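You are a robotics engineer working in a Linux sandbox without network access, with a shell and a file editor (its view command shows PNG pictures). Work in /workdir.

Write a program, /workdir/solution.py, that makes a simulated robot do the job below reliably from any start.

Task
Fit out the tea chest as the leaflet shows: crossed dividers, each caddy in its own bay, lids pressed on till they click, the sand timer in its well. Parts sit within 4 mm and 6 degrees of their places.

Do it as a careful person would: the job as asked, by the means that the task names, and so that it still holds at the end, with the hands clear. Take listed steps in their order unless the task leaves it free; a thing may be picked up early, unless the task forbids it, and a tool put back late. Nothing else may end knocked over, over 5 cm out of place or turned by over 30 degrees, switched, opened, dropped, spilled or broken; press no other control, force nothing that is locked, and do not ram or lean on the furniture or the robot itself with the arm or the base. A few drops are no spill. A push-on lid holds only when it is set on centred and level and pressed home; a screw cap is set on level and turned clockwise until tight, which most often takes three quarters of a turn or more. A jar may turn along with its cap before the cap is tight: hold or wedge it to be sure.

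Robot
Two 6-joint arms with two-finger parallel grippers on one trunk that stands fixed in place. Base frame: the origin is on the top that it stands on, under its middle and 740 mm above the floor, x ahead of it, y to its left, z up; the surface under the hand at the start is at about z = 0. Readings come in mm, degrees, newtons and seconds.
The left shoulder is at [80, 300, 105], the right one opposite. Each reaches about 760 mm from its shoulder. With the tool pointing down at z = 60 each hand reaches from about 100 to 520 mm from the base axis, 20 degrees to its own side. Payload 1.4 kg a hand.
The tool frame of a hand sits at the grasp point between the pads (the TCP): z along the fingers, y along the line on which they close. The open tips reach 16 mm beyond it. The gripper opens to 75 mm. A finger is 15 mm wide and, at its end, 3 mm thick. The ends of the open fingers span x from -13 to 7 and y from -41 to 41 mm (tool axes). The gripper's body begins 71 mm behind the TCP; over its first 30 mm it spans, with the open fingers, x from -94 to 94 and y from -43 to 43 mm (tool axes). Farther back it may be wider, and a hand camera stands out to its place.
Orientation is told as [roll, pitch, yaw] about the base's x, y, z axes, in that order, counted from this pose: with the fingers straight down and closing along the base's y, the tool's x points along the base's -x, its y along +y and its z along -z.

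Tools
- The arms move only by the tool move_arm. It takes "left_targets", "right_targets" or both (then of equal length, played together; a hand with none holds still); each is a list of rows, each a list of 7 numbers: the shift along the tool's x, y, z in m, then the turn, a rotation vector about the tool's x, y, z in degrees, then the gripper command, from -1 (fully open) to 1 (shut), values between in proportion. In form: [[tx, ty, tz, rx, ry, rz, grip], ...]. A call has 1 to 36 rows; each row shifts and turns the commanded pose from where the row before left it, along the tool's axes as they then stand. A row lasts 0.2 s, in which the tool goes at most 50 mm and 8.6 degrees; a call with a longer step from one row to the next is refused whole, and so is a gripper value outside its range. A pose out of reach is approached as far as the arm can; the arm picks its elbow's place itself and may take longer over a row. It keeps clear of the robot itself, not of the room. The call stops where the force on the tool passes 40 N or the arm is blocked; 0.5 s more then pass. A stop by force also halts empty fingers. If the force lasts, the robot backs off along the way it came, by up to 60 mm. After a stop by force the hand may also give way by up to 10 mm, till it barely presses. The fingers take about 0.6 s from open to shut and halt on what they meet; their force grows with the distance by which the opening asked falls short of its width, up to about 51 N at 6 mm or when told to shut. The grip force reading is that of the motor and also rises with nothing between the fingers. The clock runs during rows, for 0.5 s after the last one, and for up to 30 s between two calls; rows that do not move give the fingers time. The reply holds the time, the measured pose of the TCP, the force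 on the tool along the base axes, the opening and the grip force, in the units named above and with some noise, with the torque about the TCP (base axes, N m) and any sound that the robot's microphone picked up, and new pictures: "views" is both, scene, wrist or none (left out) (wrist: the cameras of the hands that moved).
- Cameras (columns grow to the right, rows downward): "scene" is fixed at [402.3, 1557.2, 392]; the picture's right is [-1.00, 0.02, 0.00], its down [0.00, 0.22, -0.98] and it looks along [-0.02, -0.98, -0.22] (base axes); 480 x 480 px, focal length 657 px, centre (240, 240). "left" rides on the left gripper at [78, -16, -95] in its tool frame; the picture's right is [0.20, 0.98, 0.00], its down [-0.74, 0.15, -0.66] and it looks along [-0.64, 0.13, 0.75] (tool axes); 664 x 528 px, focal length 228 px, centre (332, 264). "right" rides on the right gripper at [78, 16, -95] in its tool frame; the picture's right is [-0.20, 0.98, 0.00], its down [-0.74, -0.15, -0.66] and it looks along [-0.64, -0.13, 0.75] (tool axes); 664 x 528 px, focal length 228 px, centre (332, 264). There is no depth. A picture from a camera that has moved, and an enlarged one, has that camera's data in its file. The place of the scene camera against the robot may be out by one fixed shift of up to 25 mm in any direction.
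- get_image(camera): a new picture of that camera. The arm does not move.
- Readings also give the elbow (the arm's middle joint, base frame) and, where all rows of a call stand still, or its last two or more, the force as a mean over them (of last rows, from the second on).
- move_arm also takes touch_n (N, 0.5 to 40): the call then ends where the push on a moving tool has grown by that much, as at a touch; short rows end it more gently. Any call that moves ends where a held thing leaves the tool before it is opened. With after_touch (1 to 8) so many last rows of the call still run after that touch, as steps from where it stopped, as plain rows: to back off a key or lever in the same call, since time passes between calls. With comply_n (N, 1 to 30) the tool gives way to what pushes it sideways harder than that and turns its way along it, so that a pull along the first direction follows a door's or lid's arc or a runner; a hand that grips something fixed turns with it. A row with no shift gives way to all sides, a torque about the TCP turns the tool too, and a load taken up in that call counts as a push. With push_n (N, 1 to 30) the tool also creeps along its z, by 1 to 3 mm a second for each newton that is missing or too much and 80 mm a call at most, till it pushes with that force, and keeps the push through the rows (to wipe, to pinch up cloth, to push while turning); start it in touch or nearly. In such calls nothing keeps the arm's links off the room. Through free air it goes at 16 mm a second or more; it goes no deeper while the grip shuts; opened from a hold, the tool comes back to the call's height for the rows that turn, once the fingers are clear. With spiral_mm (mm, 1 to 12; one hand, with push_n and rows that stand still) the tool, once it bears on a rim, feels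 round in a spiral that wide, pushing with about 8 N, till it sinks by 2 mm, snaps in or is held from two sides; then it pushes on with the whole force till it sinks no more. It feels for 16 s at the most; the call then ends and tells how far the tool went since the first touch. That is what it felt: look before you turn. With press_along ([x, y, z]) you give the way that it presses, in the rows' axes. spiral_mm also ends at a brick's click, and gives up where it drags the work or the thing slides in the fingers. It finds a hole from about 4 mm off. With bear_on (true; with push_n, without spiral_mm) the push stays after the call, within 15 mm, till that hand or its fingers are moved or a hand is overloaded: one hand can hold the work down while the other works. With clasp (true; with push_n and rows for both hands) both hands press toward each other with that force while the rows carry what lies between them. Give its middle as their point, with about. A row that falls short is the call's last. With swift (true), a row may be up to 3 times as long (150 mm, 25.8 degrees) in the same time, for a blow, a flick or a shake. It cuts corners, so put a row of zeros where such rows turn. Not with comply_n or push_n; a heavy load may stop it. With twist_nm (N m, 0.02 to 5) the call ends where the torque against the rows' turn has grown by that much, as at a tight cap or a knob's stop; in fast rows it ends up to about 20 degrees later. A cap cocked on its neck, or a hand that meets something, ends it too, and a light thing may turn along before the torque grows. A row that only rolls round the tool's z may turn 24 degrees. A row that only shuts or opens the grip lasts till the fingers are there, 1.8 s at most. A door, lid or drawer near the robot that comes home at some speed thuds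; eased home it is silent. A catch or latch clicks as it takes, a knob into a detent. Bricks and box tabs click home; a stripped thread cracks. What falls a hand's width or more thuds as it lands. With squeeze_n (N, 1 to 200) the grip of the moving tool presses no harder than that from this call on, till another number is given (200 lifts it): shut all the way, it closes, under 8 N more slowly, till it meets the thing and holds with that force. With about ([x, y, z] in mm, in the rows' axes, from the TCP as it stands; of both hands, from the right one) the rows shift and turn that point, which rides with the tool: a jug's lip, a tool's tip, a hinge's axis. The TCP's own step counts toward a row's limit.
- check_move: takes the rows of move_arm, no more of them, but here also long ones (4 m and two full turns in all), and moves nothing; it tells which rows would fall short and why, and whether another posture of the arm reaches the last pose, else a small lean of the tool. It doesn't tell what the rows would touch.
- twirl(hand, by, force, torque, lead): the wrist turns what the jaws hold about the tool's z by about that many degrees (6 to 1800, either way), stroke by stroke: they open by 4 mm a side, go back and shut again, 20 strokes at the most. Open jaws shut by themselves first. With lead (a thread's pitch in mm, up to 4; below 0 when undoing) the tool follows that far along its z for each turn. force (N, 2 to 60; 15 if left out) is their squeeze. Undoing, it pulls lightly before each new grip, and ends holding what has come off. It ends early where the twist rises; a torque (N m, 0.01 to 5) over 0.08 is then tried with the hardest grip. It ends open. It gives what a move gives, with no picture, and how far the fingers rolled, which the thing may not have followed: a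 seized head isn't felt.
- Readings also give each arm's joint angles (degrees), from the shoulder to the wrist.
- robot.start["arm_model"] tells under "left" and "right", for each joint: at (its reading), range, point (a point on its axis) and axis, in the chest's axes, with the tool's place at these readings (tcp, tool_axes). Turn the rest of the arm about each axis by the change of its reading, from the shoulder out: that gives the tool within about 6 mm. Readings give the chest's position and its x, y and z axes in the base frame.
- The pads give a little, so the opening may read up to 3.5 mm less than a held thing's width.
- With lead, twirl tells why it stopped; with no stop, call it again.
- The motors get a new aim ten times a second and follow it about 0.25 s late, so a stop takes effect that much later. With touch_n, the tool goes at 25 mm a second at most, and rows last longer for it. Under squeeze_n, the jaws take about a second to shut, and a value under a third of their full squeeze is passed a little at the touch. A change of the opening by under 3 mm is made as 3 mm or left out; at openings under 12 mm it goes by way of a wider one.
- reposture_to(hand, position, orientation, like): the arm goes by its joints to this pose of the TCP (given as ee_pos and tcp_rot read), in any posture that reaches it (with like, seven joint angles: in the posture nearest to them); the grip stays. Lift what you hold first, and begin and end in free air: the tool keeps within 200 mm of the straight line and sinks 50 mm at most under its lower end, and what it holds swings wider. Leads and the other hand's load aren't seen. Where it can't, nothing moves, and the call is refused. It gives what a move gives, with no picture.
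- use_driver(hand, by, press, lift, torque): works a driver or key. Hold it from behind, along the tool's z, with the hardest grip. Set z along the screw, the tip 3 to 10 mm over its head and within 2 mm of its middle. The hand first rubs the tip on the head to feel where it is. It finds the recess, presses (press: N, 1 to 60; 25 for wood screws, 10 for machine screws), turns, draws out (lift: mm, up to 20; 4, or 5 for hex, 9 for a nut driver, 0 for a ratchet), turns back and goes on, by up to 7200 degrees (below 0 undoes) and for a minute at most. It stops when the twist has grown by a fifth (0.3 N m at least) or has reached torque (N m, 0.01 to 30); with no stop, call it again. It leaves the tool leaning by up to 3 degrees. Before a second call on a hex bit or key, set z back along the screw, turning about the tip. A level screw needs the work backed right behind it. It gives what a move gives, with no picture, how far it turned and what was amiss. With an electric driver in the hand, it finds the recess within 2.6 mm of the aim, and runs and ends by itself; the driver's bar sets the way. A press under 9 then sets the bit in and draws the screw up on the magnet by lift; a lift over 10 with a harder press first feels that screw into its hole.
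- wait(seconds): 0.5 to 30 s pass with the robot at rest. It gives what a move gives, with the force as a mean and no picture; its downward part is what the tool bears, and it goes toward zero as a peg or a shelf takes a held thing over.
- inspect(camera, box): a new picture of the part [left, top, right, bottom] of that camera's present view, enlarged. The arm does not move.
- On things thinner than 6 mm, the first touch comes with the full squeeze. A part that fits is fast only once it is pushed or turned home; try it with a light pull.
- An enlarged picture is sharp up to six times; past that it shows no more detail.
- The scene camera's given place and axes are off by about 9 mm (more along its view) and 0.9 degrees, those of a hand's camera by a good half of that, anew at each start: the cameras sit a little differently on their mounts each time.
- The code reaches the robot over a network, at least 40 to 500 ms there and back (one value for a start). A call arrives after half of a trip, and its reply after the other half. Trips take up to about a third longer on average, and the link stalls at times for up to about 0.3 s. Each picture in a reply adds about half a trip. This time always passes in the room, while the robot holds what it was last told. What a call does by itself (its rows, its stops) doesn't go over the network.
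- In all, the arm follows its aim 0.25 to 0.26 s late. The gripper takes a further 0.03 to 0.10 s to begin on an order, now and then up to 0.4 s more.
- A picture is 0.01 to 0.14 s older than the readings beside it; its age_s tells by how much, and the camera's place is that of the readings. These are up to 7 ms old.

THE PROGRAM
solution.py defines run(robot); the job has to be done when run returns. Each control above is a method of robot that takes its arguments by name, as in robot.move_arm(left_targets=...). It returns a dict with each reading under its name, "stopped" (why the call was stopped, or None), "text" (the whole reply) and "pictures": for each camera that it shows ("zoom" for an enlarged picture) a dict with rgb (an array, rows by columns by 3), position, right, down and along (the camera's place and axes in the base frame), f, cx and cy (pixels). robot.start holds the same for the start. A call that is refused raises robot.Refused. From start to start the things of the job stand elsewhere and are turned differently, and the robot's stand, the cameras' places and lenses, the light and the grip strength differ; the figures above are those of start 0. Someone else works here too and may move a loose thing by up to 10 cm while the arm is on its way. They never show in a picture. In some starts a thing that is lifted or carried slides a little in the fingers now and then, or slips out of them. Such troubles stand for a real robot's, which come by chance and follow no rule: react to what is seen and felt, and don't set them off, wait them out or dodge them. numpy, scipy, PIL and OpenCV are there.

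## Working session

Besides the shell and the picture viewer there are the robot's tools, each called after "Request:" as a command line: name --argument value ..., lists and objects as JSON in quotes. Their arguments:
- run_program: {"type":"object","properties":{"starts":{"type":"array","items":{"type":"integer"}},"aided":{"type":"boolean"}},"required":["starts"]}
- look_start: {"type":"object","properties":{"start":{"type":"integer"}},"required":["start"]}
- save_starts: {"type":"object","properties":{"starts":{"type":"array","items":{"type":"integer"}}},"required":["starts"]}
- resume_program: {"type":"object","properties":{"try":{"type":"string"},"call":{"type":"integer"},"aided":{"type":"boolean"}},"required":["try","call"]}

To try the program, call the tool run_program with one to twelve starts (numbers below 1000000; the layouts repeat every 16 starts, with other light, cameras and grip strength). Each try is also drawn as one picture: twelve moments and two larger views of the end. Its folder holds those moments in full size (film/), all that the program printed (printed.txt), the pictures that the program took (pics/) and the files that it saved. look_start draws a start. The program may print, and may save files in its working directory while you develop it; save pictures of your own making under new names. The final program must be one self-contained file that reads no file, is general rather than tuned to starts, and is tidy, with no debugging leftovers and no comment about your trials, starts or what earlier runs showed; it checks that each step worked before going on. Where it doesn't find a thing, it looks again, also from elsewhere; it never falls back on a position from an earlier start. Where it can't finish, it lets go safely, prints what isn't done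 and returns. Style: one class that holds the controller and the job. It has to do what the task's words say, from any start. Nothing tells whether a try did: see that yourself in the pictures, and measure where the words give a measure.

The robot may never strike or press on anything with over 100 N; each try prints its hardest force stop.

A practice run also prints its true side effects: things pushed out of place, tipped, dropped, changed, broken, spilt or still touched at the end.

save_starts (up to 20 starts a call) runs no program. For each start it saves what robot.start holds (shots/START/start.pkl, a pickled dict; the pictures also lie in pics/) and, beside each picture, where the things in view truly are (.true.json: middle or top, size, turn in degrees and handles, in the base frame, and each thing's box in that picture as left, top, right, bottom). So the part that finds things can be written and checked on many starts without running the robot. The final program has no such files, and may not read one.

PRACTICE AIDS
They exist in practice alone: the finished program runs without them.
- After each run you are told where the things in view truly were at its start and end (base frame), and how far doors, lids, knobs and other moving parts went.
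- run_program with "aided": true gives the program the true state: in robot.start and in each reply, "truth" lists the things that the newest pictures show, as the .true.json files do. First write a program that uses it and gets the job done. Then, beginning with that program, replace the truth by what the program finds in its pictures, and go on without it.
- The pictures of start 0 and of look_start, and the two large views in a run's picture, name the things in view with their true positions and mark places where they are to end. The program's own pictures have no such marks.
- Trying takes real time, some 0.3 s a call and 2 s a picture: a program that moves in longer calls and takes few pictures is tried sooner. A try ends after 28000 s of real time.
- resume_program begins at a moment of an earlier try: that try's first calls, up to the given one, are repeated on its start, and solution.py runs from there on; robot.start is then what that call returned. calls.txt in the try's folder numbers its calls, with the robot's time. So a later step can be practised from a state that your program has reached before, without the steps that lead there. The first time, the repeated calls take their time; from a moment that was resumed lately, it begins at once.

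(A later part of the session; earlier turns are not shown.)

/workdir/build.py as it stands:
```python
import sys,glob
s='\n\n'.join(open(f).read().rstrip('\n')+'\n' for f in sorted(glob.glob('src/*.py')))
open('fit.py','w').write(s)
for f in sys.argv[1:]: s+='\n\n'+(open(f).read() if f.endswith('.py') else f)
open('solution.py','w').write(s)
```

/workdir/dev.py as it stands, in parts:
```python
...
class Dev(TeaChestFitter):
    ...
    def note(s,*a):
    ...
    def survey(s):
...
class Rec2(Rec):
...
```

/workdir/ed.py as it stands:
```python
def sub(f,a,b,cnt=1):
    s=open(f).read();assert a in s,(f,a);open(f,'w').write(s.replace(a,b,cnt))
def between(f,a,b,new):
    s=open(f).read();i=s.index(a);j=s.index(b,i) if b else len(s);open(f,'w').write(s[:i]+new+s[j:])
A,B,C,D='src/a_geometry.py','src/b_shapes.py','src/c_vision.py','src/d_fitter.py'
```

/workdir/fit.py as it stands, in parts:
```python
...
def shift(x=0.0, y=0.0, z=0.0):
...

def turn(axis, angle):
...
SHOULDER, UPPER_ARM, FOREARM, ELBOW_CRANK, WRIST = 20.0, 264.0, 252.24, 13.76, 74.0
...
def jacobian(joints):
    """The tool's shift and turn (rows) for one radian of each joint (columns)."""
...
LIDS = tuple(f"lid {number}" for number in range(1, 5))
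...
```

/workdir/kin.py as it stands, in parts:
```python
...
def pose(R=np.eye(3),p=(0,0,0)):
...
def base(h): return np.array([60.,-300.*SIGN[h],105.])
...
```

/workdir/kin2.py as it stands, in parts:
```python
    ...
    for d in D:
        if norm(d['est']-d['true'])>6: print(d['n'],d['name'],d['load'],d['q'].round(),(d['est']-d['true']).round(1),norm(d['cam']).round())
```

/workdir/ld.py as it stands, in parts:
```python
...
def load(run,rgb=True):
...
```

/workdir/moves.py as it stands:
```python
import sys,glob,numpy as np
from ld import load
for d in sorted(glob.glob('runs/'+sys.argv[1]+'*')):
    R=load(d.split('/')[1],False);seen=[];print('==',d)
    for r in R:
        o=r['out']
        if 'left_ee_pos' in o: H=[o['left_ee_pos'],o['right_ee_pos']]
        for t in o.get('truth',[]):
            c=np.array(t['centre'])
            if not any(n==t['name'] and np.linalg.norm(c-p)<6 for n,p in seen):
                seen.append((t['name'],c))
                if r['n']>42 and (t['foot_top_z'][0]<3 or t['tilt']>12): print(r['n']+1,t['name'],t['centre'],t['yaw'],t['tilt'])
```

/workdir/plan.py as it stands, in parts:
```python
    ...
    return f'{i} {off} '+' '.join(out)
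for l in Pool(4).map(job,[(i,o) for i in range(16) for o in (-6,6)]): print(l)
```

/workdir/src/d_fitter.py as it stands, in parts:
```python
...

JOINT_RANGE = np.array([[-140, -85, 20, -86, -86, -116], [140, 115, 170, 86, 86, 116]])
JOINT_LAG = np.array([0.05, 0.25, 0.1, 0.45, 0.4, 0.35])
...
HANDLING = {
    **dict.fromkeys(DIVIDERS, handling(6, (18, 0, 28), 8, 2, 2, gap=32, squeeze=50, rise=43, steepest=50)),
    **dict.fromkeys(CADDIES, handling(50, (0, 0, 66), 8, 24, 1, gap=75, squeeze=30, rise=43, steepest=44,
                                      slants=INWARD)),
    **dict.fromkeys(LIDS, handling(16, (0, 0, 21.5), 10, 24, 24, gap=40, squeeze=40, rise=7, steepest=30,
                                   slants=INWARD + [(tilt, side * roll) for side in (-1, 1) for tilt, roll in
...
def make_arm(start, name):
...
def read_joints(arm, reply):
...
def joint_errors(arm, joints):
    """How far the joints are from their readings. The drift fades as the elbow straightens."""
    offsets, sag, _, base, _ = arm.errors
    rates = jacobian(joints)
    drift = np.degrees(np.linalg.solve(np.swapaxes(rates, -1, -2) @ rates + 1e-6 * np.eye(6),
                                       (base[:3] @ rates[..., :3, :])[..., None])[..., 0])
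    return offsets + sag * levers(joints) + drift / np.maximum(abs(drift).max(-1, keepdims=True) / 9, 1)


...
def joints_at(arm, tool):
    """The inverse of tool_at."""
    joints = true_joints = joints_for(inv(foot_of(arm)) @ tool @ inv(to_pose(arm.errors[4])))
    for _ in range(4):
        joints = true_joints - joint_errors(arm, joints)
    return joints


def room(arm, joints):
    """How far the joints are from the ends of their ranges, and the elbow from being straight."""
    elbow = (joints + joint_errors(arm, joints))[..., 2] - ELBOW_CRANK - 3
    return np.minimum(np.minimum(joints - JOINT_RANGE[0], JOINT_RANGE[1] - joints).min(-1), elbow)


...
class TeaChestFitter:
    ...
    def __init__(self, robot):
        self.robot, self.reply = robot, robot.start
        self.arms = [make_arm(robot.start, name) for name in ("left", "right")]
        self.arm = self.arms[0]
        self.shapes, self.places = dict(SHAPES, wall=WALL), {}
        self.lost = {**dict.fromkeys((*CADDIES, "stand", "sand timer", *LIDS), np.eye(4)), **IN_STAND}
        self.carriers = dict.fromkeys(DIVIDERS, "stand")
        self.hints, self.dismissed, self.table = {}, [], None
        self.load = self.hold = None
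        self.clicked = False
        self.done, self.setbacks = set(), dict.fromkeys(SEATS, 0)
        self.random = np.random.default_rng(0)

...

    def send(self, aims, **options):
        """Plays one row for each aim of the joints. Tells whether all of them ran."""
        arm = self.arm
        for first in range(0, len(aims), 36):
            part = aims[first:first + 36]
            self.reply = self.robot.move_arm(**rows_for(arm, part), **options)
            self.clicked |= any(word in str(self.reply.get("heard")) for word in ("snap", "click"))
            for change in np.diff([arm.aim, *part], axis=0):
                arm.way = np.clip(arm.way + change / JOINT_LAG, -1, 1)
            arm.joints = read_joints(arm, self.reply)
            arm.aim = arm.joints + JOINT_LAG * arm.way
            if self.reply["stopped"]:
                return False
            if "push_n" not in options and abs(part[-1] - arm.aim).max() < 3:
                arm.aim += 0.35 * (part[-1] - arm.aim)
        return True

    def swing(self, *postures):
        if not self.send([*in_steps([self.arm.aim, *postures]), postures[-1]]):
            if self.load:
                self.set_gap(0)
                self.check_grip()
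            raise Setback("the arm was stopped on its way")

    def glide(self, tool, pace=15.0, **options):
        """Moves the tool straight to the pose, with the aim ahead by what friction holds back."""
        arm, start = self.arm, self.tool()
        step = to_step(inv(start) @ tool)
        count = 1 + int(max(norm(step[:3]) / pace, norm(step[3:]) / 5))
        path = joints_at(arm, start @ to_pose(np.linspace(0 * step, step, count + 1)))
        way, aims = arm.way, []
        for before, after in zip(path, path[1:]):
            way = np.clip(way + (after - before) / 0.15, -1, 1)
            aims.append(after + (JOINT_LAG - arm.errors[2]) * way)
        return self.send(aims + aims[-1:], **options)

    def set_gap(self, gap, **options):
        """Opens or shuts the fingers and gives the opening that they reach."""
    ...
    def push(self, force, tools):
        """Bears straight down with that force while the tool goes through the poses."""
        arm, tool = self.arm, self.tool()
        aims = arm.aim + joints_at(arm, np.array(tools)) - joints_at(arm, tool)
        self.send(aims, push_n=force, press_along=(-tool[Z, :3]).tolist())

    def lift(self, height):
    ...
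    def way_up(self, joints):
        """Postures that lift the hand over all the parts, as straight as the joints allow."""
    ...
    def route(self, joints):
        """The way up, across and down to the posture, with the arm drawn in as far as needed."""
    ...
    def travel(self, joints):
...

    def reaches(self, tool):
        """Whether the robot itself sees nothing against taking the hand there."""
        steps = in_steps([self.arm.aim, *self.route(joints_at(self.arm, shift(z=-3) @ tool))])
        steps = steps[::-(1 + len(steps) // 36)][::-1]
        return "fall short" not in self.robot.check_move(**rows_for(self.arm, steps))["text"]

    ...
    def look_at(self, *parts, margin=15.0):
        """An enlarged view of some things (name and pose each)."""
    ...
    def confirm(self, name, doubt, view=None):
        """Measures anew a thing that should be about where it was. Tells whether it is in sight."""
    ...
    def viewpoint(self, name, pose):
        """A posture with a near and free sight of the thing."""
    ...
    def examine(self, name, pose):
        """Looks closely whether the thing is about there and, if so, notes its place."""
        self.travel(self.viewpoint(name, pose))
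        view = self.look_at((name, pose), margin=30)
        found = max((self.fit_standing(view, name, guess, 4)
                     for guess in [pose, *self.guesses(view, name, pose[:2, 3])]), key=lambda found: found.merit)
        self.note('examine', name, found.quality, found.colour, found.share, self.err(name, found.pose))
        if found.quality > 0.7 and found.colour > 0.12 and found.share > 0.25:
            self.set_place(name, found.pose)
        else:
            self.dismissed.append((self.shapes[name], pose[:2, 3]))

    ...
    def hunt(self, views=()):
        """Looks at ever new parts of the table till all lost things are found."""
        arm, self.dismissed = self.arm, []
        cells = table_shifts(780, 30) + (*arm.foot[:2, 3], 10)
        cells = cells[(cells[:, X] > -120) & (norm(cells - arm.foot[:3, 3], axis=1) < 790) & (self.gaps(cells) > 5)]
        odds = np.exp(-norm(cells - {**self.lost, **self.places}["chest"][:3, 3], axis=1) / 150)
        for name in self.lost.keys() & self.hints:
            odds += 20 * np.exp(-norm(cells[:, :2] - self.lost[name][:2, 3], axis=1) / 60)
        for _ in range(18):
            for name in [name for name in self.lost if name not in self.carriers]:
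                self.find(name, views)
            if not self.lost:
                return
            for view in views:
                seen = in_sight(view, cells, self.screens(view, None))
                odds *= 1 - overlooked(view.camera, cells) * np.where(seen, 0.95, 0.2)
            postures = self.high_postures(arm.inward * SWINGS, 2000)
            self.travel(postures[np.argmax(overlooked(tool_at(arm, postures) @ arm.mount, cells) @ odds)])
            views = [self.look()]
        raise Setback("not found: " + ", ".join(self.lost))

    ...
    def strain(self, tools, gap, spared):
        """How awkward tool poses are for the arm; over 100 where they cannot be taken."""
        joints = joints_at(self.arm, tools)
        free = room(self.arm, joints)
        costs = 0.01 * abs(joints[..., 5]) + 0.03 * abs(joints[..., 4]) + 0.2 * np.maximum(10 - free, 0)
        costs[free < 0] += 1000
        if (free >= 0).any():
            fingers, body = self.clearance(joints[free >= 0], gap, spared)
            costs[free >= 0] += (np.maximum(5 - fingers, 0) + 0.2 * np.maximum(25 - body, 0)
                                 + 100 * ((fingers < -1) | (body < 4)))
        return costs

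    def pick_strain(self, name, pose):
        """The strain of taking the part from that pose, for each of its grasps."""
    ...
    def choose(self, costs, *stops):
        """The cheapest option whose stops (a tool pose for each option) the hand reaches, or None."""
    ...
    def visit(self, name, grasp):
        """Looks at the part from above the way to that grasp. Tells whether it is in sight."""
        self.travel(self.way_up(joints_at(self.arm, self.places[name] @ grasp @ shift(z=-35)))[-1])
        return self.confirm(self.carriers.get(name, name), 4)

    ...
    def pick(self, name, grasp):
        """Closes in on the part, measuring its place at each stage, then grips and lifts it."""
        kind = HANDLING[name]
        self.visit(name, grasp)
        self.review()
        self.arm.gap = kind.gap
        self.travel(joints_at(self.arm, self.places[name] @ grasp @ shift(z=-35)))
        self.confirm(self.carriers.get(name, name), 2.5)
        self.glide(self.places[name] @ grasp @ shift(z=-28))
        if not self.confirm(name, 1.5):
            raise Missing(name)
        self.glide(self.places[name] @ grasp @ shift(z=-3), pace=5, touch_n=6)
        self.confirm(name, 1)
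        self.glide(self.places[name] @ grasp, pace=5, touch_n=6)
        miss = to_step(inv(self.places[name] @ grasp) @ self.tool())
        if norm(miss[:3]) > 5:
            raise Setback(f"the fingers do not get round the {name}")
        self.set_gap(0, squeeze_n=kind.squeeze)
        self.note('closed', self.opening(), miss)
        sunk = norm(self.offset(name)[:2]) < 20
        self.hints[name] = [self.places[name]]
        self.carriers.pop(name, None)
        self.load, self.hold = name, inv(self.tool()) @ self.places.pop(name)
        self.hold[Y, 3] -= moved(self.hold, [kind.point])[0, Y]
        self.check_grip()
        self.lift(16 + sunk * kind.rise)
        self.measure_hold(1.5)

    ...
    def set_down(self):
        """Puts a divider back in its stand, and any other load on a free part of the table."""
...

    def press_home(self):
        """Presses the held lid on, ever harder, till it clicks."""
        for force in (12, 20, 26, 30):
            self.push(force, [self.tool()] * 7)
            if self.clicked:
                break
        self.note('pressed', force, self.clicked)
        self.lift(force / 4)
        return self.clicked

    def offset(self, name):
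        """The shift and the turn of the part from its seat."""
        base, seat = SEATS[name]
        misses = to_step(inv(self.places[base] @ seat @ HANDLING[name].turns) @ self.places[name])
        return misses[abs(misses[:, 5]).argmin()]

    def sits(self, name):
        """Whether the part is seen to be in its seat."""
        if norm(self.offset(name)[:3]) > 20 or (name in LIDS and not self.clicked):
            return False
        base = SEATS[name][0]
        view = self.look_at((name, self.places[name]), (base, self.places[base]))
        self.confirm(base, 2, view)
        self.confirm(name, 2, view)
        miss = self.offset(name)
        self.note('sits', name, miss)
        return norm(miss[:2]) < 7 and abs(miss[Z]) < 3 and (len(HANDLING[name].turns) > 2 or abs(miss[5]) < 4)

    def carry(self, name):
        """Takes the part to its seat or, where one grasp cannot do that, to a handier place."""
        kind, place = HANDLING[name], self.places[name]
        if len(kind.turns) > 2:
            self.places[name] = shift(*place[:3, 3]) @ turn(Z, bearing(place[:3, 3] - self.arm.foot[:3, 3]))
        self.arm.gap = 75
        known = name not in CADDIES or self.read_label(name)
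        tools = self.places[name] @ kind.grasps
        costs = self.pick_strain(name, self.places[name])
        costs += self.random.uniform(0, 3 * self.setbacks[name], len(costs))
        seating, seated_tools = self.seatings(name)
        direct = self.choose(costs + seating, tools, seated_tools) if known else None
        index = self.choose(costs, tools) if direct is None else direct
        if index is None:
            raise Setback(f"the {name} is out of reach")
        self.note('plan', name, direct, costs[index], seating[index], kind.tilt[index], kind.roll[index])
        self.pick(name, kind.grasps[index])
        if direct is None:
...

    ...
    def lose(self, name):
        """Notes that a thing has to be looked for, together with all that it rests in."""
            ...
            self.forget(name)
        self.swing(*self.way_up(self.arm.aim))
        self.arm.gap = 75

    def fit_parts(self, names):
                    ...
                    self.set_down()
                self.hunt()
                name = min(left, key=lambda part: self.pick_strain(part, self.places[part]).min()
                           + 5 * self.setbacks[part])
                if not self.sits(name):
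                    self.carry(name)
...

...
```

```bash
cd /workdir && python - <<'E'
from ed import *
sub(D,'[140, 115, 170, 86, 86, 116]','[140, 115, 170, 87, 86, 116]')
sub(D,'''    def send(self''','''    def posture(self, tool):
        """The readings for a tool pose. Where the wrist is at its end, the hand tips about its lowest part."""
        tip = tool @ (self.hold if self.load else shift(z=12))
        for _ in range(5):
            joints = joints_at(self.arm, tool)
            excess = np.clip(joints[..., 3] - JOINT_RANGE[1, 3], 0, 10)
            pivot = shift(*tip[..., :3, 3].T) @ turn(Z, joints[..., 0])
            tool = pivot @ turn(Y, -excess / 2) @ inv(pivot) @ tool
        return joints

    def send(self''')
sub(D,'path = joints_at(arm, start @','path = self.posture(start @')
sub(D,'joints_at(arm, np.array(tools)) - joints_at(arm, tool)','self.posture(np.array(tools)) - self.posture(tool)')
sub(D,'self.route(joints_at(self.arm, shift(z=-3) @ tool))','self.route(self.posture(shift(z=-3) @ tool))')
sub(D,'self.way_up(joints_at(self.arm, ','self.way_up(self.posture(')
sub(D,'self.travel(joints_at(self.arm, ','self.travel(self.posture(',9)
sub(D,'''        free = room(self.arm, joints)
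        costs = 0.01 * abs(joints[..., 5]) + 0.03 * abs(joints[..., 4]) + 0.2 * np.maximum(10 - free, 0)
''','''        free = room(self.arm, joints - (0, 0, 0, 9, 0, 0))
        costs = (0.01 * abs(joints[..., 5]) + 0.03 * abs(joints[..., 4]) + 0.2 * np.maximum(10 - free, 0)
                 + np.maximum(joints[..., 3] - JOINT_RANGE[1, 3] + 10, 0) ** 2 / 40)
''')
E
python build.py dev.py; sed -i 's/for i in range(16) for o in (-6,6)/for i in (2,4,7,14) for o in (-8,)/' plan.py; python plan.py
```

```text
2 -8 8 | 4 | 3 8 4 9 | 1 5 [16 54/20 0] [20 57/29 0] | 1 |
4 -8 11 | 3 | 2 0 3 4 | 0 0 1 3 | 0 |
7 -8 1 | 10 | 1 2 3 12 | 1 3 [8 50/0 0] [16 54/20 0] | 0 |
14 -8 3 | 5 | 2 2 11 4 | 0 0 3 [17 60/36 0] | 0 |
```

Request:
run_program --starts '[2,12]' --aided true

```text
start 2: the program ran to its end; ended at 802 s after 480 calls; force stops 0; side effects: none; picture: runs/020_start2/film.png
truly, at the start (base frame, mm): tea chest middle [384.0, 153.0, 26.0], turned 18.0 degrees; pale divider middle [510.0, 378.0, 30.0], turned -70.0 degrees; dark divider middle [461.0, 361.0, 30.0], turned -70.0 degrees; tea caddy middle [146.0, 263.0, 37.0], turned 138.0 degrees; tea caddy middle [276.0, -57.0, 37.0], turned 78.0 degrees; tea caddy middle [214.0, 80.0, 37.0], turned 104.0 degrees; tea caddy middle [103.0, -118.0, 37.0], turned -171.0 degrees; sand timer middle [197.0, 196.0, 39.0], turned -73.0 degrees; caddy lid middle [783.0, 395.0, 14.0], turned 69.0 degrees; caddy lid middle [768.0, 506.0, 14.0], turned 175.0 degrees; caddy lid middle [568.0, 237.0, 14.0], turned -130.0 degrees; caddy lid middle [643.0, 538.0, 14.0], turned 165.0 degrees; divider stand middle [485.0, 370.0, 10.0], turned -160.0 degrees; leaflet middle [548.0, -22.0, 133.0],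 turned -140.0 degrees
truly, at the end (base frame, mm): tea chest middle [384.0, 153.0, 26.0], turned 18.0 degrees; pale divider middle [363.0, 146.0, 31.0], turned 18.0 degrees; dark divider middle [363.0, 147.0, 31.0], turned -72.0 degrees; tea caddy middle [324.0, 167.0, 46.0], turned 16.0 degrees; tea caddy middle [380.0, 185.0, 46.0], turned 19.0 degrees; tea caddy middle [345.0, 109.0, 46.0], turned 19.0 degrees; tea caddy middle [399.0, 127.0, 46.0], turned 16.0 degrees; sand timer middle [197.0, 196.0, 39.0], turned -73.0 degrees; caddy lid middle [783.0, 395.0, 14.0], turned 69.0 degrees; caddy lid middle [768.0, 506.0, 14.0], turned 175.0 degrees; caddy lid middle [324.0, 167.0, 90.0], turned -150.0 degrees; caddy lid middle [637.0, 536.0, 14.0], turned 167.0 degrees; divider stand middle [486.0, 370.0, 10.0], turned -160.0 degrees
Stopped: the fingers do not get round the lid 2. Not fitted: lid 2, lid 3, lid 4, sand timer

start 12: the program ran to its end; ended at 600 s after 405 calls; force stops 0; side effects: caddy lid is still touched; picture: runs/020_start12/film.png
truly, at the start (base frame, mm): tea chest middle [365.0, -134.0, 26.0], turned 87.0 degrees; pale divider middle [236.0, 44.0, 30.0], turned 41.0 degrees; dark divider middle [270.0, 6.0, 30.0], turned 41.0 degrees; tea caddy middle [514.0, -248.0, 37.0], turned -13.0 degrees; tea caddy middle [586.0, -436.0, 37.0], turned -115.0 degrees; tea caddy middle [342.0, -433.0, 37.0], turned 99.0 degrees; tea caddy middle [629.0, -267.0, 37.0], turned 57.0 degrees; sand timer middle [468.0, -360.0, 39.0], turned -147.0 degrees; caddy lid middle [285.0, 145.0, 14.0], turned 140.0 degrees; caddy lid middle [86.0, 102.0, 14.0], turned -69.0 degrees; caddy lid middle [-14.0, 141.0, 14.0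], turned -2.0 degrees; caddy lid middle [32.0, -149.0, 14.0], turned 36.0 degrees; divider stand middle [253.0, 25.0, 10.0], turned -49.0 degrees; leaflet middle [638.0, -36.0, 133.0], turned -47.0 degrees
truly, at the end (base frame, mm): tea chest middle [365.0, -134.0, 26.0], turned 87.0 degrees; pale divider middle [363.0, -156.0, 31.0], turned 87.0 degrees; dark divider middle [364.0, -156.0, 31.0], turned -3.0 degrees; tea caddy middle [331.0, -186.0, 46.0], turned 87.0 degrees; tea caddy middle [337.0, -124.0, 46.0], turned 87.0 degrees; tea caddy middle [385.0, -188.0, 91.0], turned 81.0 degrees; tea caddy middle [394.0, -129.0, 46.0], turned 87.0 degrees; sand timer middle [468.0, -360.0, 39.0], turned -147.0 degrees; caddy lid middle [337.0, -124.0, 90.0], turned 104.0 degrees; caddy lid middle [391.0, -188.0, 134.0], turned -152.0 degrees; caddy lid middle [-14.0, 141.0, 14.0], turned -2.0 degrees; caddy lid middle [331.0, -186.0, 90.0], turned -7.0 degrees; leaflet middle [638.0, -36.0, 133.0], turned -47.0 degrees; divider stand middle [253.0, 25.0, 10.0], turned -48.0 degrees
```

```bash
cd /workdir && ./lg 020 "TROUBLE|CRASH|END|REPLY|rest|Error|unreach|examine|misfit|chest \[" 200
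```

```text
== runs/020_start12
[41 16s] examine red caddy 0.90 0.44 1.00 [-0.1 -1.6 -2.  13. ]
[43 17s] examine green caddy 0.89 0.49 1.00 [  0.5  -1.8  -1.1 115. ]
[45 17s] examine blue caddy 0.90 0.88 1.00 [ -5.7  -0.2   0.3 -99. ]
[47 18s] examine yellow caddy 0.94 0.60 1.00 [  0.8  -1.5  -0.7 -57. ]
[49 25s] examine stand 0.82 0.79 1.00 [ 1.2  0.2 -0.3 -0.5]
[51 26s] examine sand timer 0.91 0.79 1.00 [ -4.8  -2.2   1.1 147. ]
[53 28s] examine lid 1 0.84 0.98 1.00 [ -0.3   2.6  -0.2 -36. ]
[54 29s] REPLY None {'right hand out of reach, approached as far as the arm can': "row 2 (row 2: the arm would meet the robot's body; short by 5.0 mm and 3.0 degrees)"}
[55 29s] examine lid 2 0.83 0.94 0.31 [  14.3    7.3    0.3 -140. ]
[56 30s] REPLY None {'right hand out of reach, approached as far as the arm can': "row 2 (row 2: the arm would meet the robot's body; short by 11.0 mm and 6.0 degrees)"}
[57 30s] examine lid 3 0.60 0.51 1.00 [ 5.8  7.4  1.  69. ]
[58 30s] REPLY None {'right hand out of reach, approached as far as the arm can': "row 6 (row 6: the arm would meet the robot's body; short by 18.0 mm and 1.0 degrees)"}
[59 30s] examine lid 3 0.79 1.00 1.00 [ 2.6  6.3 -1.3 69. ]
[60 31s] REPLY None {'right hand out of reach, approached as far as the arm can': "row 2 (row 2: the arm would meet the robot's body; short by 21.0 mm and 6.0 degrees)"}
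[61 32s] examine lid 4 0.90 0.96 0.89 [ 6.3  6.  -3.   2. ]
[61 32s] misfit [1.25 1.92 1.7  2.11 1.65 2.89 1.72 1.71 2.09 1.56 0.92 1.44 1.6  1.35]
[61 32s] chest [-0.9 -0.5  0.  -0.4] leaflet [34.4 15.5  0.   0.8]
[166 38s] TROUBLE Missing('the blue caddy is not where it was')
[169 38s] examine blue caddy 0.27 0.14 1.00 [-18.5  -7.6   0.9 -99. ]
[173 39s] examine blue caddy 0.91 0.77 1.00 [  -3.6    0.5   -0.7 -101. ]
[224 43s] rest [ 540.  -420.1] 11.94
[405 55s] TROUBLE Missing('the blue caddy is not where it was')
[406 55s] CRASH Traceback (most recent call last):
    pose = self.resting_place()
  File "solution.py", line 1257, in resting_place
KeyError: 'blue caddy'
[406 55s] END 8 599.70
== runs/020_start2
[41 13s] examine red caddy 0.96 0.28 1.00 [  -0.4   -2.2   -0.9 -138. ]
[43 13s] examine green caddy 0.93 0.68 1.00 [  3.2  -3.7  -1.6 -78. ]
[45 14s] examine blue caddy 0.95 0.67 1.00 [   0.    -4.    -1.2 -104. ]
[47 15s] examine yellow caddy 0.96 0.56 1.00 [  3.6  -4.5  -1.6 171. ]
[49 20s] examine stand 0.89 0.81 0.95 [-0.2 -1.1 -0.3  0.2]
[51 22s] examine sand timer 0.97 0.61 1.00 [-0.5 -2.1  2.9 73. ]
[53 23s] examine lid 1 0.91 0.96 1.00 [  0.8  -0.8  -2.7 130. ]
[55 24s] examine lid 2 0.88 0.97 1.00 [   0.5    2.4   -2.6 -165. ]
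[57 25s] examine lid 3 0.87 0.98 1.00 [  2.6   2.5  -2.5 -69. ]
[59 26s] examine lid 4 0.90 0.92 1.00 [  -0.7    3.9   -3.7 -175. ]
[59 26s] misfit [1.09 1.   0.75 0.7  0.43 1.03 1.8  2.   1.34 2.25 1.67 1.39 1.49]
[59 26s] chest [ 1.  -1.2  0.   0.2] leaflet [-2.  -7.7  0.  -2.6]
[228 36s] unreachable [-20. -26. 137.  73.   0.  -2.]
[244 39s] rest [220.    0.1] 7.71
[327 44s] TROUBLE Setback('the fingers do not get round the lid 2')
[339 46s] TROUBLE Setback('the fingers do not get round the lid 2')
[351 47s] TROUBLE Setback('the fingers do not get round the lid 2')
[362 49s] TROUBLE Setback('the fingers do not get round the lid 4')
[375 50s] TROUBLE Setback('the fingers do not get round the lid 4')
[386 51s] TROUBLE Setback('the fingers do not get round the lid 3')
[397 53s] TROUBLE Setback('the fingers do not get round the lid 3')
[409 54s] TROUBLE Setback('the fingers do not get round the lid 2')
[420 55s] TROUBLE Setback('the fingers do not get round the lid 3')
[433 57s] TROUBLE Setback('the fingers do not get round the lid 4')
[445 58s] TROUBLE Setback('the fingers do not get round the lid 2')
[456 59s] TROUBLE Setback('the fingers do not get round the lid 3')
[467 61s] TROUBLE Setback('the fingers do not get round the lid 4')
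[480 62s] TROUBLE Setback('the fingers do not get round the lid 2')
[481 62s] END 7 801.90
```

```bash
cd /workdir && cat > rng <<'E'
#!/bin/bash
awk -F'[][ ]' -v a=$2 -v b=$3 '$2>=a && $2<=b' runs/$1/log.txt | sed 's/ [0-9]*s\]/]/; s/  */ /g' | cut -c1-${4:-130}
E
chmod +x rng; ./rng 020_start12 385 406; ./rng 020_start2 316 340; cat > tr.py <<'E'
from fits import *
import sys
R=load(sys.argv[1],False)
for r in R[int(sys.argv[2])-1:int(sys.argv[3])]:
    if r['name']=='move_arm':
        h=[k for k in r['args'] if 'targets' in k][0][:-8];o=r['out'];arm=make_arm(R[0]['out'],h)
        print(r['n']+1,read_joints(arm,o).round(1),o[h+'_ee_pos'],o[h+'_wrist_force'],o[h+'_opening'],{k:v for k,v in r['args'].items() if k[-2:]=='_n'},(o['stopped'] or '')[:30],o.get('heard',''))
E
python tr.py 020_start2 320 340; python tr.py 020_start12 393 406
```

```text
[387] fit red caddy q1.00 c0.16 sh0.14 [ 0.3 0.2 0. 0. -0.1 -0. ]
[387] fit lid 1 q0.92 c0.66 sh0.75 [ 0.1 0.2 1.2 0. -0.1 -0. ]
[387] sits lid 1 [-0.25 0.21 0.9 0. 0. -0.04]
[389] plan lid 3 0 1.30 0.11 0 0
[391] fit lid 3 q0.94 c0.00 sh0.33 [-0.1 0.2 0.1 -0. -0. -0. ]
[392] fit lid 3 q0.79 c0.00 sh0.33 [-0.3 0. 0.8 -0. -0. -0. ]
[392] fit sand timer q0.95 c0.65 sh1.00 [ 3.8 -1.1 -1. -0.1 -0.3 0. ]
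[392] fit chest q0.90 c0.88 sh0.49 [-0.8 -2.3 -1.9 0.2 0.2 -0.1]
[394] fit lid 3 q0.90 c0.00 sh0.33 [-0.2 0.7 0.2 0. -0. -0. ]
[396] fit lid 3 q0.92 c0.95 sh0.45 [ 1.4 -0.8 0. -0. 0.2 0. ]
[398] fit lid 3 q0.95 c0.00 sh0.34 [-1.2 -0.1 -0.4 -0. -0. 0. ]
[400] closed 14.50 [ 0.07 -0.01 -0.45 -0.06 -0. 0.1 ]
[402] fit lid 3 q0.91 c0.65 sh0.70 [ 0.1 -0.2 0.1 0.3 0.2 0. ]
[404] fit blue caddy q0.53 c0.12 sh0.60 [-1.5 7.5 0.4 0.2 -0.3 -0. ]
[405] fit blue caddy q0.50 c0.16 sh0.62 [-1. 6.5 -0.7 0.3 -0.2 -0. ]
[405] TROUBLE Missing('the blue caddy is not where it was')
[406] CRASH Traceback (most recent call last):
[406] END 8 599.70
[316] plan lid 2 96 7.16 0.19 30 0
[318] fit lid 2 q0.94 c0.94 sh1.00 [ 3.8 5.5 4.2 -0. -0.2 -0. ]
[319] fit lid 2 q0.85 c0.85 sh1.00 [ 2.3 -0. -2. 0. -0.2 0. ]
[319] fit lid 4 q0.55 c0.20 sh1.00 [3.8 3.9 0.7 0. 0. 0. ]
[320] fit lid 4 q0.89 c0.97 sh0.97 [ 5.2 6.8 6.2 0. -0.4 -0. ]
[320] fit stand q0.00 c0.00 sh0.00 [ 0. 0. 0. 0. 0. -0.]
[322] fit lid 2 q0.94 c0.95 sh1.00 [-2.2 1.9 2.1 0.1 -0.5 -0. ]
[324] fit lid 2 q0.91 c0.90 sh0.99 [-0.4 2. -0. 0.2 -0.4 -0. ]
[326] fit lid 2 q0.91 c0.87 sh0.89 [-0.3 -0.4 -0.2 0. -0.3 -0. ]
[327] TROUBLE Setback('the fingers do not get round the lid 2')
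[329] plan lid 2 119 3.48 0.19 30 0
[331] fit lid 2 q0.93 c0.97 sh1.00 [ 2.1 -0.9 -0.2 0.2 -0.3 -0. ]
[332] fit lid 2 q0.93 c0.85 sh1.00 [ 2.2 -0.4 -1.9 0.1 -0.3 0. ]
[332] fit stand q0.00 c0.00 sh0.00 [ 0. 0. 0. 0. 0. -0.]
[334] fit lid 2 q0.94 c0.97 sh0.98 [-0.9 0.4 -0.6 0.1 -0.4 -0. ]
[336] fit lid 2 q0.93 c0.97 sh0.90 [-0.9 -1.5 0.8 0.2 -0.5 -0. ]
[338] fit lid 2 q0.91 c0.89 sh0.78 [-0.3 -0.9 0.4 0. -0.2 -0. ]
[339] TROUBLE Setback('the fingers do not get round the lid 2')
321 [22.1 66.1 21.5 65.7 -0.   0.7] [590.6, 514.9, 47.5] [-2.6, -0.5, 0.2] 40.1 {}  
323 [22.4 65.5 24.7 63.9 -0.2  0.7] [588.0, 516.9, 38.5] [0.8, 1.6, 0.3] 40.1 {}  
325 [22.6 66.6 26.3 60.8 -0.1  0.8] [592.7, 521.2, 22.0] [-1.3, -1.2, -0.1] 40.1 {'touch_n': 6}  
327 [22.9 68.8 23.2 61.4 -0.4  0.7] [596.3, 524.5, 17.5] [-0.4, -0.4, 1.4] 40.1 {'touch_n': 6}  
330 [ 24.3  53.8  23.8  78.1  -7.7 -12.9] [538.1, 502.8, 135.3] [3.3, 1.1, -0.3] 75.0 {}  
333 [ 24.4  68.   17.6  69.1  -7.9 -13.1] [582.7, 523.4, 47.7] [-1.2, -0.2, 0.4] 40.1 {}  
335 [ 24.   67.3  20.5  66.2  -7.9 -13.2] [588.6, 521.5, 41.8] [-0.8, 0.2, 0.4] 40.1 {}  
337 [ 23.5  67.6  25.1  61.3  -7.9 -12.7] [595.5, 518.4, 19.2] [1.2, 1.1, 0.6] 40.1 {'touch_n': 6}  
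339 [ 23.5  69.3  21.5  63.6  -7.3 -12.5] [594.9, 519.4, 20.2] [0.6, 0.3, -0.4] 40.1 {'touch_n': 6}  
393 [19.7 22.9 72.3 78.1  1.9  1.6] [394.2, -175.7, 142.2] [1.9, 0.6, -0.3] 41.1 {}  
395 [19.6 22.  74.7 76.2  2.   1.5] [393.5, -176.6, 136.8] [2.6, 1.3, 0.4] 41.1 {}  
397 [19.4 21.7 80.6 70.3  2.1  1.5] [395.1, -177.1, 112.6] [0.8, 0.6, 1.2] 41.1 {'touch_n': 6}  
399 [19.4 21.6 81.6 69.8  2.3  1.5] [392.9, -177.2, 109.0] [2.0, 0.8, 0.4] 41.1 {'touch_n': 6}  
400 [19.3 21.6 81.7 69.8  2.6  1.6] [392.6, -176.7, 108.8] [1.3, 0.2, -0.6] 14.5 {'squeeze_n': 40}  
401 [19.3 21.8 76.4 74.6  2.6  1.7] [393.2, -176.5, 130.5] [-1.9, -1.3, -2.9] 14.3 {}  
403 [18.5 20.4 75.  76.   2.4 -3.7] [392.7, -178.5, 145.1] [4.3, 0.7, 21.6] 14.5 {}  
406 [18.4 21.8 71.8 78.8  2.5 -3.9] [393.1, -178.3, 150.9] [-2.2, -1.2, -1.9] 14.5 {}  
```

```bash
cd /workdir && grep -n "lid 3\|pressed\|sits" runs/020_start12/log.txt | grep -v " fit " | tail -12 | cut -c1-150; python - <<'E'
from ed import *
sub(D,'''    rates = jacobian(joints)
    drift = np.degrees(np.linalg.solve(np.swapaxes(rates, -1, -2) @ rates + 1e-6 * np.eye(6),
                                       (base[:3] @ rates[..., :3, :])[..., None])[..., 0])
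''','''    bent = np.clip(joints, (-180, -180, 32, -180, -80, -180), (180, 180, 170, 180, 80, 180))
    drift = np.degrees(inv(jacobian(bent))[..., :3] @ base[:3])
''')
sub(D,'''    for _ in range(4):
        joints = true_joints - joint_errors(arm, joints)
''','''    for gain in (1, 0.7, 0.85, 1):
        joints = joints + gain * (true_joints - joint_errors(arm, joints) - joints)
''')
sub(D,'''    """How far the joints are from the ends of their ranges, and the elbow from being straight."""
    elbow = (joints + joint_errors(arm, joints))[..., 2] - ELBOW_CRANK - 3
    return np.minimum(np.minimum(joints - JOINT_RANGE[0], JOINT_RANGE[1] - joints).min(-1), elbow)
''','''    """How far the joints are from the ends of their ranges; below zero also where the arm is too short."""
    return np.minimum(np.minimum(joints - JOINT_RANGE[0], JOINT_RANGE[1] - joints).min(-1), slack(arm, joints) - 1)
''')
sub(D,'def room','''def slack(arm, joints):
    """How much farther the arm could stretch."""
    bend = (joints + joint_errors(arm, joints))[..., 2] - ELBOW_CRANK
    return (UPPER_ARM + FOREARM) * (1 - np.cos(np.radians(bend / 2)))


def room''')
sub(D,'''+ 10, 0) ** 2 / 40)''','''+ 10, 0) ** 2 / 40
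                 + np.maximum(18 - slack(self.arm, joints), 0) ** 2 / 12)''')
sub(D,'''        direct = self.choose(costs + seating, tools, seated_tools) if known else None
''','''        both = costs + seating + 100 * (costs + seating > costs.min() + seating.min() + 12)
        direct = self.choose(both, tools, seated_tools) if known else None
''')
E
```

```text
105:[160 37s] sits red caddy [-1.36  0.57 -0.47  0.    0.    0.08]
145:[206 41s] sits yellow caddy [ 0.14 -0.96 -0.83  0.    0.   -0.49]
181:[262 46s] sits green caddy [ 2.39 -1.07 -0.52  0.    0.   -0.13]
206:[296 47s] sits blue caddy [ 0.8   0.46 -0.98  0.    0.    0.23]
207:[298 48s] plan lid 3 48 0.06 0.06 15 0
225:[323 49s] pressed 26 True
228:[327 50s] sits lid 3 [ 1.57 -0.2  -3.42  0.    0.   -0.25]
246:[353 51s] pressed 12 True
249:[357 51s] sits lid 2 [-0.13  0.04  0.9   0.    0.   -0.07]
265:[383 53s] pressed 20 True
268:[387 53s] sits lid 1 [-0.25  0.21  0.9   0.    0.   -0.04]
269:[389 54s] plan lid 3 0 1.30 0.11 0 0
```

```bash
cd /workdir && python - <<'E'
from ed import *
sub(D,'''            self.clicked |= any(word in str(self.reply.get("heard")) for word in ("snap", "click"))
''','''            if any(word in str(self.reply.get("heard")) for word in ("snap", "click")):
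                self.clicked.add(self.load)
''')
sub(D,'''        self.clicked = False
        self.done, self.setbacks = set(), ''','''        self.done, self.clicked, self.setbacks = set(), set(), ''')
between(D,'    def press_home','    def offset','''    def press_home(self):
        """Presses the held lid on, ever harder, and tells whether it has clicked."""
        for force in (12, 20, 26, 30):
            self.push(force, [self.tool()] * 7)
            if self.load in self.clicked:
                break
        self.note('pressed', force, self.clicked)
        self.lift(force / 4)
        return self.load in self.clicked

''')
between(D,'    def sits','    def carry','''    def sits(self, name):
        """Whether the part is seen to be in its seat; a lid has to have clicked there."""
        if name in LIDS:
            return name in self.clicked
        if norm(self.offset(name)[:3]) > 20:
            return False
        view = self.look_at((name, self.places[name]), ("chest", self.places["chest"]))
        self.confirm("chest", 2, view)
        self.confirm(name, 2, view)
        miss = self.offset(name)
        self.note('sits', name, miss)
        return norm(miss[:2]) < 5 and abs(miss[Z]) < 3 and (len(HANDLING[name].turns) > 2 or abs(miss[5]) < 4)

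''')
sub(D,'''        self.swing(*self.way_up(self.arm.aim))
        self.arm.gap = 75
''','')
sub(D,'''                if self.load:
                    self.set_down()
                self.hunt()
''','''                self.hunt()
                if self.load:
                    self.set_down()
''')
sub(D,'''        self.arm.gap = 75
        known =''','''        known =''')
sub(D,'''        self.travel(self.viewpoint(name, pose))
''','''        self.stand_off(self.viewpoint(name, pose))
''')
sub(D,'''self.travel(postures[np.argmax(''','''self.stand_off(postures[np.argmax(''')
sub(D,'''        self.travel(self.way_up(self.posture(self.places[name] @ grasp''','''        self.stand_off(self.way_up(self.posture(self.places[name] @ grasp''')
sub(D,'''    def reaches(self''','''    def stand_off(self, joints):
        """Goes to a high posture and there takes empty fingers out of the camera's way."""
        self.travel(joints)
        if not self.load and self.arm.gap < 75:
            self.set_gap(75)

    def reaches(self''')
E
cat > x3.py <<'E'
def run(robot):
    d=Dev(Rec2(robot));d.survey()
    for n in sorted(LIDS,key=lambda n:d.pick_strain(n,d.places[n]).min())[1:]:
        try: d.carry(n)
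        except Setback as e:
            d.note('TROUBLE',repr(e))
            if isinstance(e,Missing): d.lose(e.name);d.hunt()
            if d.load: d.set_down()
E
python build.py dev.py x3.py
```

```text
(no output)
```

Request:
run_program --starts '[2]' --aided true

```text
start 2: the program ran to its end; ended at 202 s after 104 calls; force stops 0; side effects: none; picture: runs/021_start2/film.png
truly, at the start (base frame, mm): tea chest middle [384.0, 153.0, 26.0], turned 18.0 degrees; pale divider middle [510.0, 378.0, 30.0], turned -70.0 degrees; dark divider middle [461.0, 361.0, 30.0], turned -70.0 degrees; tea caddy middle [146.0, 263.0, 37.0], turned 138.0 degrees; tea caddy middle [276.0, -57.0, 37.0], turned 78.0 degrees; tea caddy middle [214.0, 80.0, 37.0], turned 104.0 degrees; tea caddy middle [103.0, -118.0, 37.0], turned -171.0 degrees; sand timer middle [197.0, 196.0, 39.0], turned -73.0 degrees; caddy lid middle [783.0, 395.0, 14.0], turned 69.0 degrees; caddy lid middle [768.0, 506.0, 14.0], turned 175.0 degrees; caddy lid middle [568.0, 237.0, 14.0], turned -130.0 degrees; caddy lid middle [643.0, 538.0, 14.0], turned 165.0 degrees; divider stand middle [485.0, 370.0, 10.0], turned -160.0 degrees; leaflet middle [548.0, -22.0, 133.0], turned -140.0 degrees
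truly, at the end (base frame, mm): tea chest middle [384.0, 153.0, 26.0], turned 18.0 degrees; pale divider middle [510.0, 378.0, 30.0], turned -70.0 degrees; dark divider middle [461.0, 361.0, 30.0], turned -70.0 degrees; tea caddy middle [146.0, 263.0, 37.0], turned 138.0 degrees; tea caddy middle [276.0, -57.0, 37.0], turned 78.0 degrees; tea caddy middle [103.0, -118.0, 37.0], turned -171.0 degrees; sand timer middle [197.0, 196.0, 39.0], turned -73.0 degrees; caddy lid middle [783.0, 395.0, 14.0], turned 69.0 degrees; caddy lid middle [815.0, 503.0, 14.0], turned 152.0 degrees; caddy lid middle [568.0, 237.0, 14.0], turned -130.0 degrees; caddy lid middle [363.0, 320.0, 14.0], turned 158.0 degrees; divider stand middle [485.0, 370.0, 10.0], turned -160.0 degrees
```

```bash
cd /workdir && ./rng 021_start2 60 400 | grep -v "stand\|chest" | head -70
```

```text
[60] plan lid 2 None 3.02 100.41 44 0
[62] fit lid 2 q0.89 c0.92 sh1.00 [ 0.8 8.4 6.8 0.1 -0.2 -0. ]
[63] fit lid 2 q0.84 c0.97 sh1.00 [ 0.7 -0.2 -0.6 0.1 -0.1 0. ]
[63] fit lid 4 q0.46 c0.10 sh1.00 [ 4.4 0. 2.7 -0. 0.1 0. ]
[64] fit lid 4 q0.37 c0.18 sh1.00 [ 0.6 4.1 1.6 -0. 0.1 0. ]
[65] fit lid 4 q0.94 c0.99 sh1.00 [ 0.7 8.2 7.6 0.1 -0.4 -0. ]
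[67] fit lid 2 q0.92 c0.96 sh1.00 [-0.7 -5.5 -5.5 0. -0. 0. ]
[69] fit lid 2 q0.92 c0.96 sh1.00 [ 0.1 -3.8 -0.9 -0. 0. -0. ]
[71] fit lid 2 q0.59 c0.63 sh1.00 [ 0.2 2.1 0.2 0.1 -0.1 -0. ]
[72] fit lid 2 q0.91 c0.85 sh0.97 [ 0.2 2.1 2.3 -0. -0.2 -0. ]
[74] closed 14.40 [-0.79 -0.36 -0.29 0.01 -0.23 -0.13]
[76] fit lid 2 q0.89 c0.84 sh0.77 [-0.1 0.1 -0.8 -0.2 -0.6 0.1]
[77] rest [360. 320.1] 8.05
[79] fit lid 2 q0.94 c0.87 sh0.76 [ 0. -0. -0.1 -0.1 -0.1 0. ]
[83] TROUBLE Setback('the lid 3 is out of reach')
[84] plan lid 4 None 22.76 107.03 66 48
[87] fit lid 4 q0.90 c0.91 sh1.00 [-1.5 -1. -2.1 -0. -0.1 0. ]
[88] fit lid 3 q0.00 c0.00 sh0.00 [-0. 0. 0. 0. 0. 0.]
[88] fit lid 4 q0.86 c0.92 sh1.00 [-0. -0. -0. 0. -0.1 0. ]
[90] fit lid 4 q0.61 c0.64 sh1.00 [ 3.1 -2.8 -5. 0. -0.1 -0. ]
[92] fit lid 4 q0.76 c0.74 sh0.87 [-1.5 -0.1 2. -0.1 0.1 -0. ]
[94] fit lid 4 q0.49 c0.09 sh0.88 [-0.1 0.4 0.6 0.1 0.2 0. ]
[95] fit lid 4 q0.66 c0.45 sh0.85 [ 6.6 -2.1 4.1 0.2 0.3 0. ]
[97] closed 0.00 [-4.47 -1.17 1.36 0.58 -0.55 -0.34]
[97] TROUBLE Missing('the lid 4 is not where it was')
[101] fit lid 4 q0.21 c0.00 sh1.00 [ 0.7 2.3 -0.5 0. -0. 0. ]
[101] examine lid 4 0.21 0.00 1.00 [ -8.1 9.3 2.3 -153.9]
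[103] fit lid 4 q0.89 c0.58 sh1.00 [ 2.7 0.4 -0.3 0. 0.1 0. ]
[103] find lid 4 1 | b0.52 q0.89 c0.58 [ 0.1 4.8 -0.3 -152. ]
[105] fit lid 4 q0.91 c0.95 sh1.00 [-0. -0.3 -4.4 -0.1 0.4 0. ]
[105] fit lid 4 q0.91 c0.95 sh1.00 [ 3.9 0.7 -4.6 -0.1 0.4 0. ]
[105] examine lid 4 0.91 0.95 1.00 [ 0. 4.5 -4.6 -152. ]
```

```bash
cd /workdir && grep errors runs/021_start2/log.txt | sed 's/  */ /g'; python tr.py 021_start2 60 99 | cut -c1-130; sed -i 's/>6: print/>4: print/' kin2.py; python kin2.py 021_start2 020_start2 | awk '!s[$5 $6 $7 $8]++' | head -24; python moves.py 021; python mont.py v/a.png 3 0.6 runs/021_start2/o00{87,90,92,94,95,76}.jpg
```

```text
[59 22s] errors [ 0.43 0.04 -0.32 -3.74 -0.09 -1.18] [0. 1.7 0.35 1.62 6.12 0. ] [-0.06 -0.04 0.01 -0.02 -0.12 -0.05] [-17.05 -4.06 2.31 0.23 -0.62 0. ] [-0.26 -0.14 -0.35 0.08 -0.15 0.02]
61 [ 25.1  58.8  20.3  61.  -11.8 -11.8] [609.6, 529.5, 136.5] [-2.4, -0.8, -0.6] 75.0 {}  
66 [ 25.8  54.7  48.5  39.1 -12.6 -12.4] [611.8, 536.4, 45.3] [3.3, 2.4, 0.6] 40.1 {}  
68 [ 25.1  55.3  49.   36.7 -12.4 -12.2] [620.1, 532.8, 40.8] [0.0, -1.0, 0.3] 40.1 {}  
70 [ 24.1  60.7  43.4  36.6 -11.8 -11.2] [636.4, 530.4, 21.1] [-4.6, -1.7, 0.0] 40.1 {'touch_n': 6}  
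73 [ 24.4  61.9  41.   37.9 -11.7 -11.4] [637.5, 533.9, 21.1] [-4.1, -2.4, 0.4] 40.1 {'touch_n': 6}  
74 [ 24.3  62.   40.8  38.2 -11.4 -11.6] [637.0, 534.1, 20.9] [-4.2, -2.6, 0.7] 14.4 {'squeeze_n': 40}  
75 [ 24.3  62.5  36.2  42.5 -11.4 -11.6] [636.5, 533.9, 36.4] [1.2, 1.1, -0.1] 14.4 {}  
78 [  6.  -14.9 145.5  11.   -4.6  -3.6] [351.3, 319.8, 31.0] [0.5, 0.1, 1.0] 14.4 {}  
80 [  5.7 -13.1 146.2   8.3  -4.4  -3.5] [354.8, 319.3, 23.4] [-1.0, 0.4, 0.9] 14.4 {}  
81 [  5.3 -11.4 147.5   3.8  -4.   -3.2] [361.3, 319.0, 16.7] [0.6, 1.3, -1.4] 14.4 {'touch_n': 4} stopped in row 7 (left hand):  
82 [  5.7 -11.5 147.6   4.1  -4.2  -3.2] [360.0, 320.3, 16.6] [0.3, -0.1, -1.8] 28.5 {}  
83 [  6.1 -19.4 145.2  14.6  -4.3  -3.2] [344.7, 320.5, 46.7] [0.2, 0.2, -1.5] 28.5 {}  
85 [15.  61.6 31.5 26.3 14.6 55.9] [735.2, 487.8, 135.5] [-2.2, -0.6, -0.3] 28.5 {}  
86 [15.  62.1 30.7 25.9 14.6 55.9] [737.5, 488.7, 137.8] [-4.8, -1.3, -0.7] 75.0 {}  
89 [14.8 63.5 52.3  3.3 14.8 55.9] [738.9, 487.5, 29.9] [-0.2, -0.2, 1.4] 40.1 {}  
91 [15.  67.7 46.4  4.1 15.5 56.2] [749.1, 494.3, 23.5] [-2.7, -1.4, 0.4] 40.1 {}  
93 [15.6 74.5 34.6  8.4 15.  56.1] [762.0, 503.6, 17.8] [-5.2, -2.1, 0.8] 40.1 {'touch_n': 6}  
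96 [15.7 81.4 19.7 16.5 14.6 56. ] [768.8, 505.7, 21.2] [-1.3, -0.4, 1.7] 39.9 {'touch_n': 6}  
97 [15.7 82.7 17.8 18.7 14.3 56. ] [766.0, 504.4, 12.5] [-1.4, -0.8, -0.3] 0.0 {'squeeze_n': 40}  
98 [15.6 82.8 17.4 18.  13.9 56.3] [768.8, 503.3, 16.9] [-0.1, -0.2, 1.7] 23.8 {}  
99 [18.6 48.  41.2 42.2 10.4 71.4] [665.3, 491.7, 173.0] [-1.5, -0.1, -1.1] 23.9 {}  
021_start2
62 lid 2 None [ 25.  59.  20.  61. -12. -12.] [-2.1 10.4  3.6] 189.0
67 lid 2 None [ 26.  55.  48.  39. -13. -12.] [-0.6  5.  -1.9] 154.0
87 lid 4 None [15. 62. 31. 26. 15. 56.] [-0.4 11.3  1.7] 192.0
103 lid 4 None [ 23.  -4.  54.  66.   2. 105.] [ 0.2  4.8 -0.3] 712.0
105 lid 4 None [25. 40. 61. 27. -6. 74.] [ 0.1  4.5 -4.6] 315.0
64 lid 1 None [ 12.  38.  49.  84. -21. -80.] [ 3.2 -1.1 -5.2] 315.0
92 lid 1 None [  4.  33.  56.  87.  -7. -72.] [ 1.2 -0.7 -4.8] 316.0
94 stand None [  4.  36.  68.  78.  -7. -73.] [-3.6  0.2 -2.1] 162.0
117 green caddy None [-60.   5. 101.  43.   7.  12.] [ 5.2 -3.1 -1.1] 173.0
120 green caddy None [-44.  30.  63.  86. -37. -90.] [ 1.8 -3.4 -1.7] 174.0
130 green caddy None [-57.  31.  69.  76.  12.  60.] [ 4.  -1.4 -0.6] 139.0
132 green caddy None [-57.  32.  73.  70.  13.  60.] [ 3.9 -1.6 -1.1] 118.0
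151 blue caddy None [-55. -29. 127.  50.   5.   9.] [ 1.8 -5.3 -0.1] 174.0
185 yellow caddy None [-79.   3. 101.  43.  -7.  -8.] [ 3.2 -6.   0.1] 174.0
190 yellow caddy None [-73.  23.  72.  74. -27. -61.] [ 1.8 -5.8 -0.9] 173.0
193 yellow caddy None [-73.  23.  82.  66. -27. -61.] [ 2.3 -4.6 -0. ] 147.0
195 yellow caddy None [-74.  23.  84.  63. -28. -61.] [ 0.3 -5.   0.5] 141.0
197 yellow caddy None [-76.  24.  87.  58. -27. -59.] [-0.2 -5.7  0.1] 121.0
252 red caddy None [-59. -14. 117.  44.  -1.  -0.] [ 4.2 -4.3 -0.2] 171.0
260 red caddy None [-60.  11.  90.  73.  10.  44.] [ 3.7 -2.2 -1.1] 166.0
267 red caddy None [-59.  12. 101.  59.   9.  43.] [ 3.6 -2.3 -0.5] 119.0
288 lid 1 None [-7. 51. 29. 81. -0.  0.] [3.  5.3 1. ] 200.0
289 stand None [-7. 51. 29. 81. -0.  0.] [0.1 4.3 1.1] 220.0
== runs/021_start2
81 caddy lid [363.0, 320.0, 14.0] 158.0 0
93 caddy lid [785.0, 508.0, 14.0] 171.0 0
96 caddy lid [797.0, 506.0, 14.0] 163.0 0
97 caddy lid [811.0, 502.0, 14.0] 151.0 0
```

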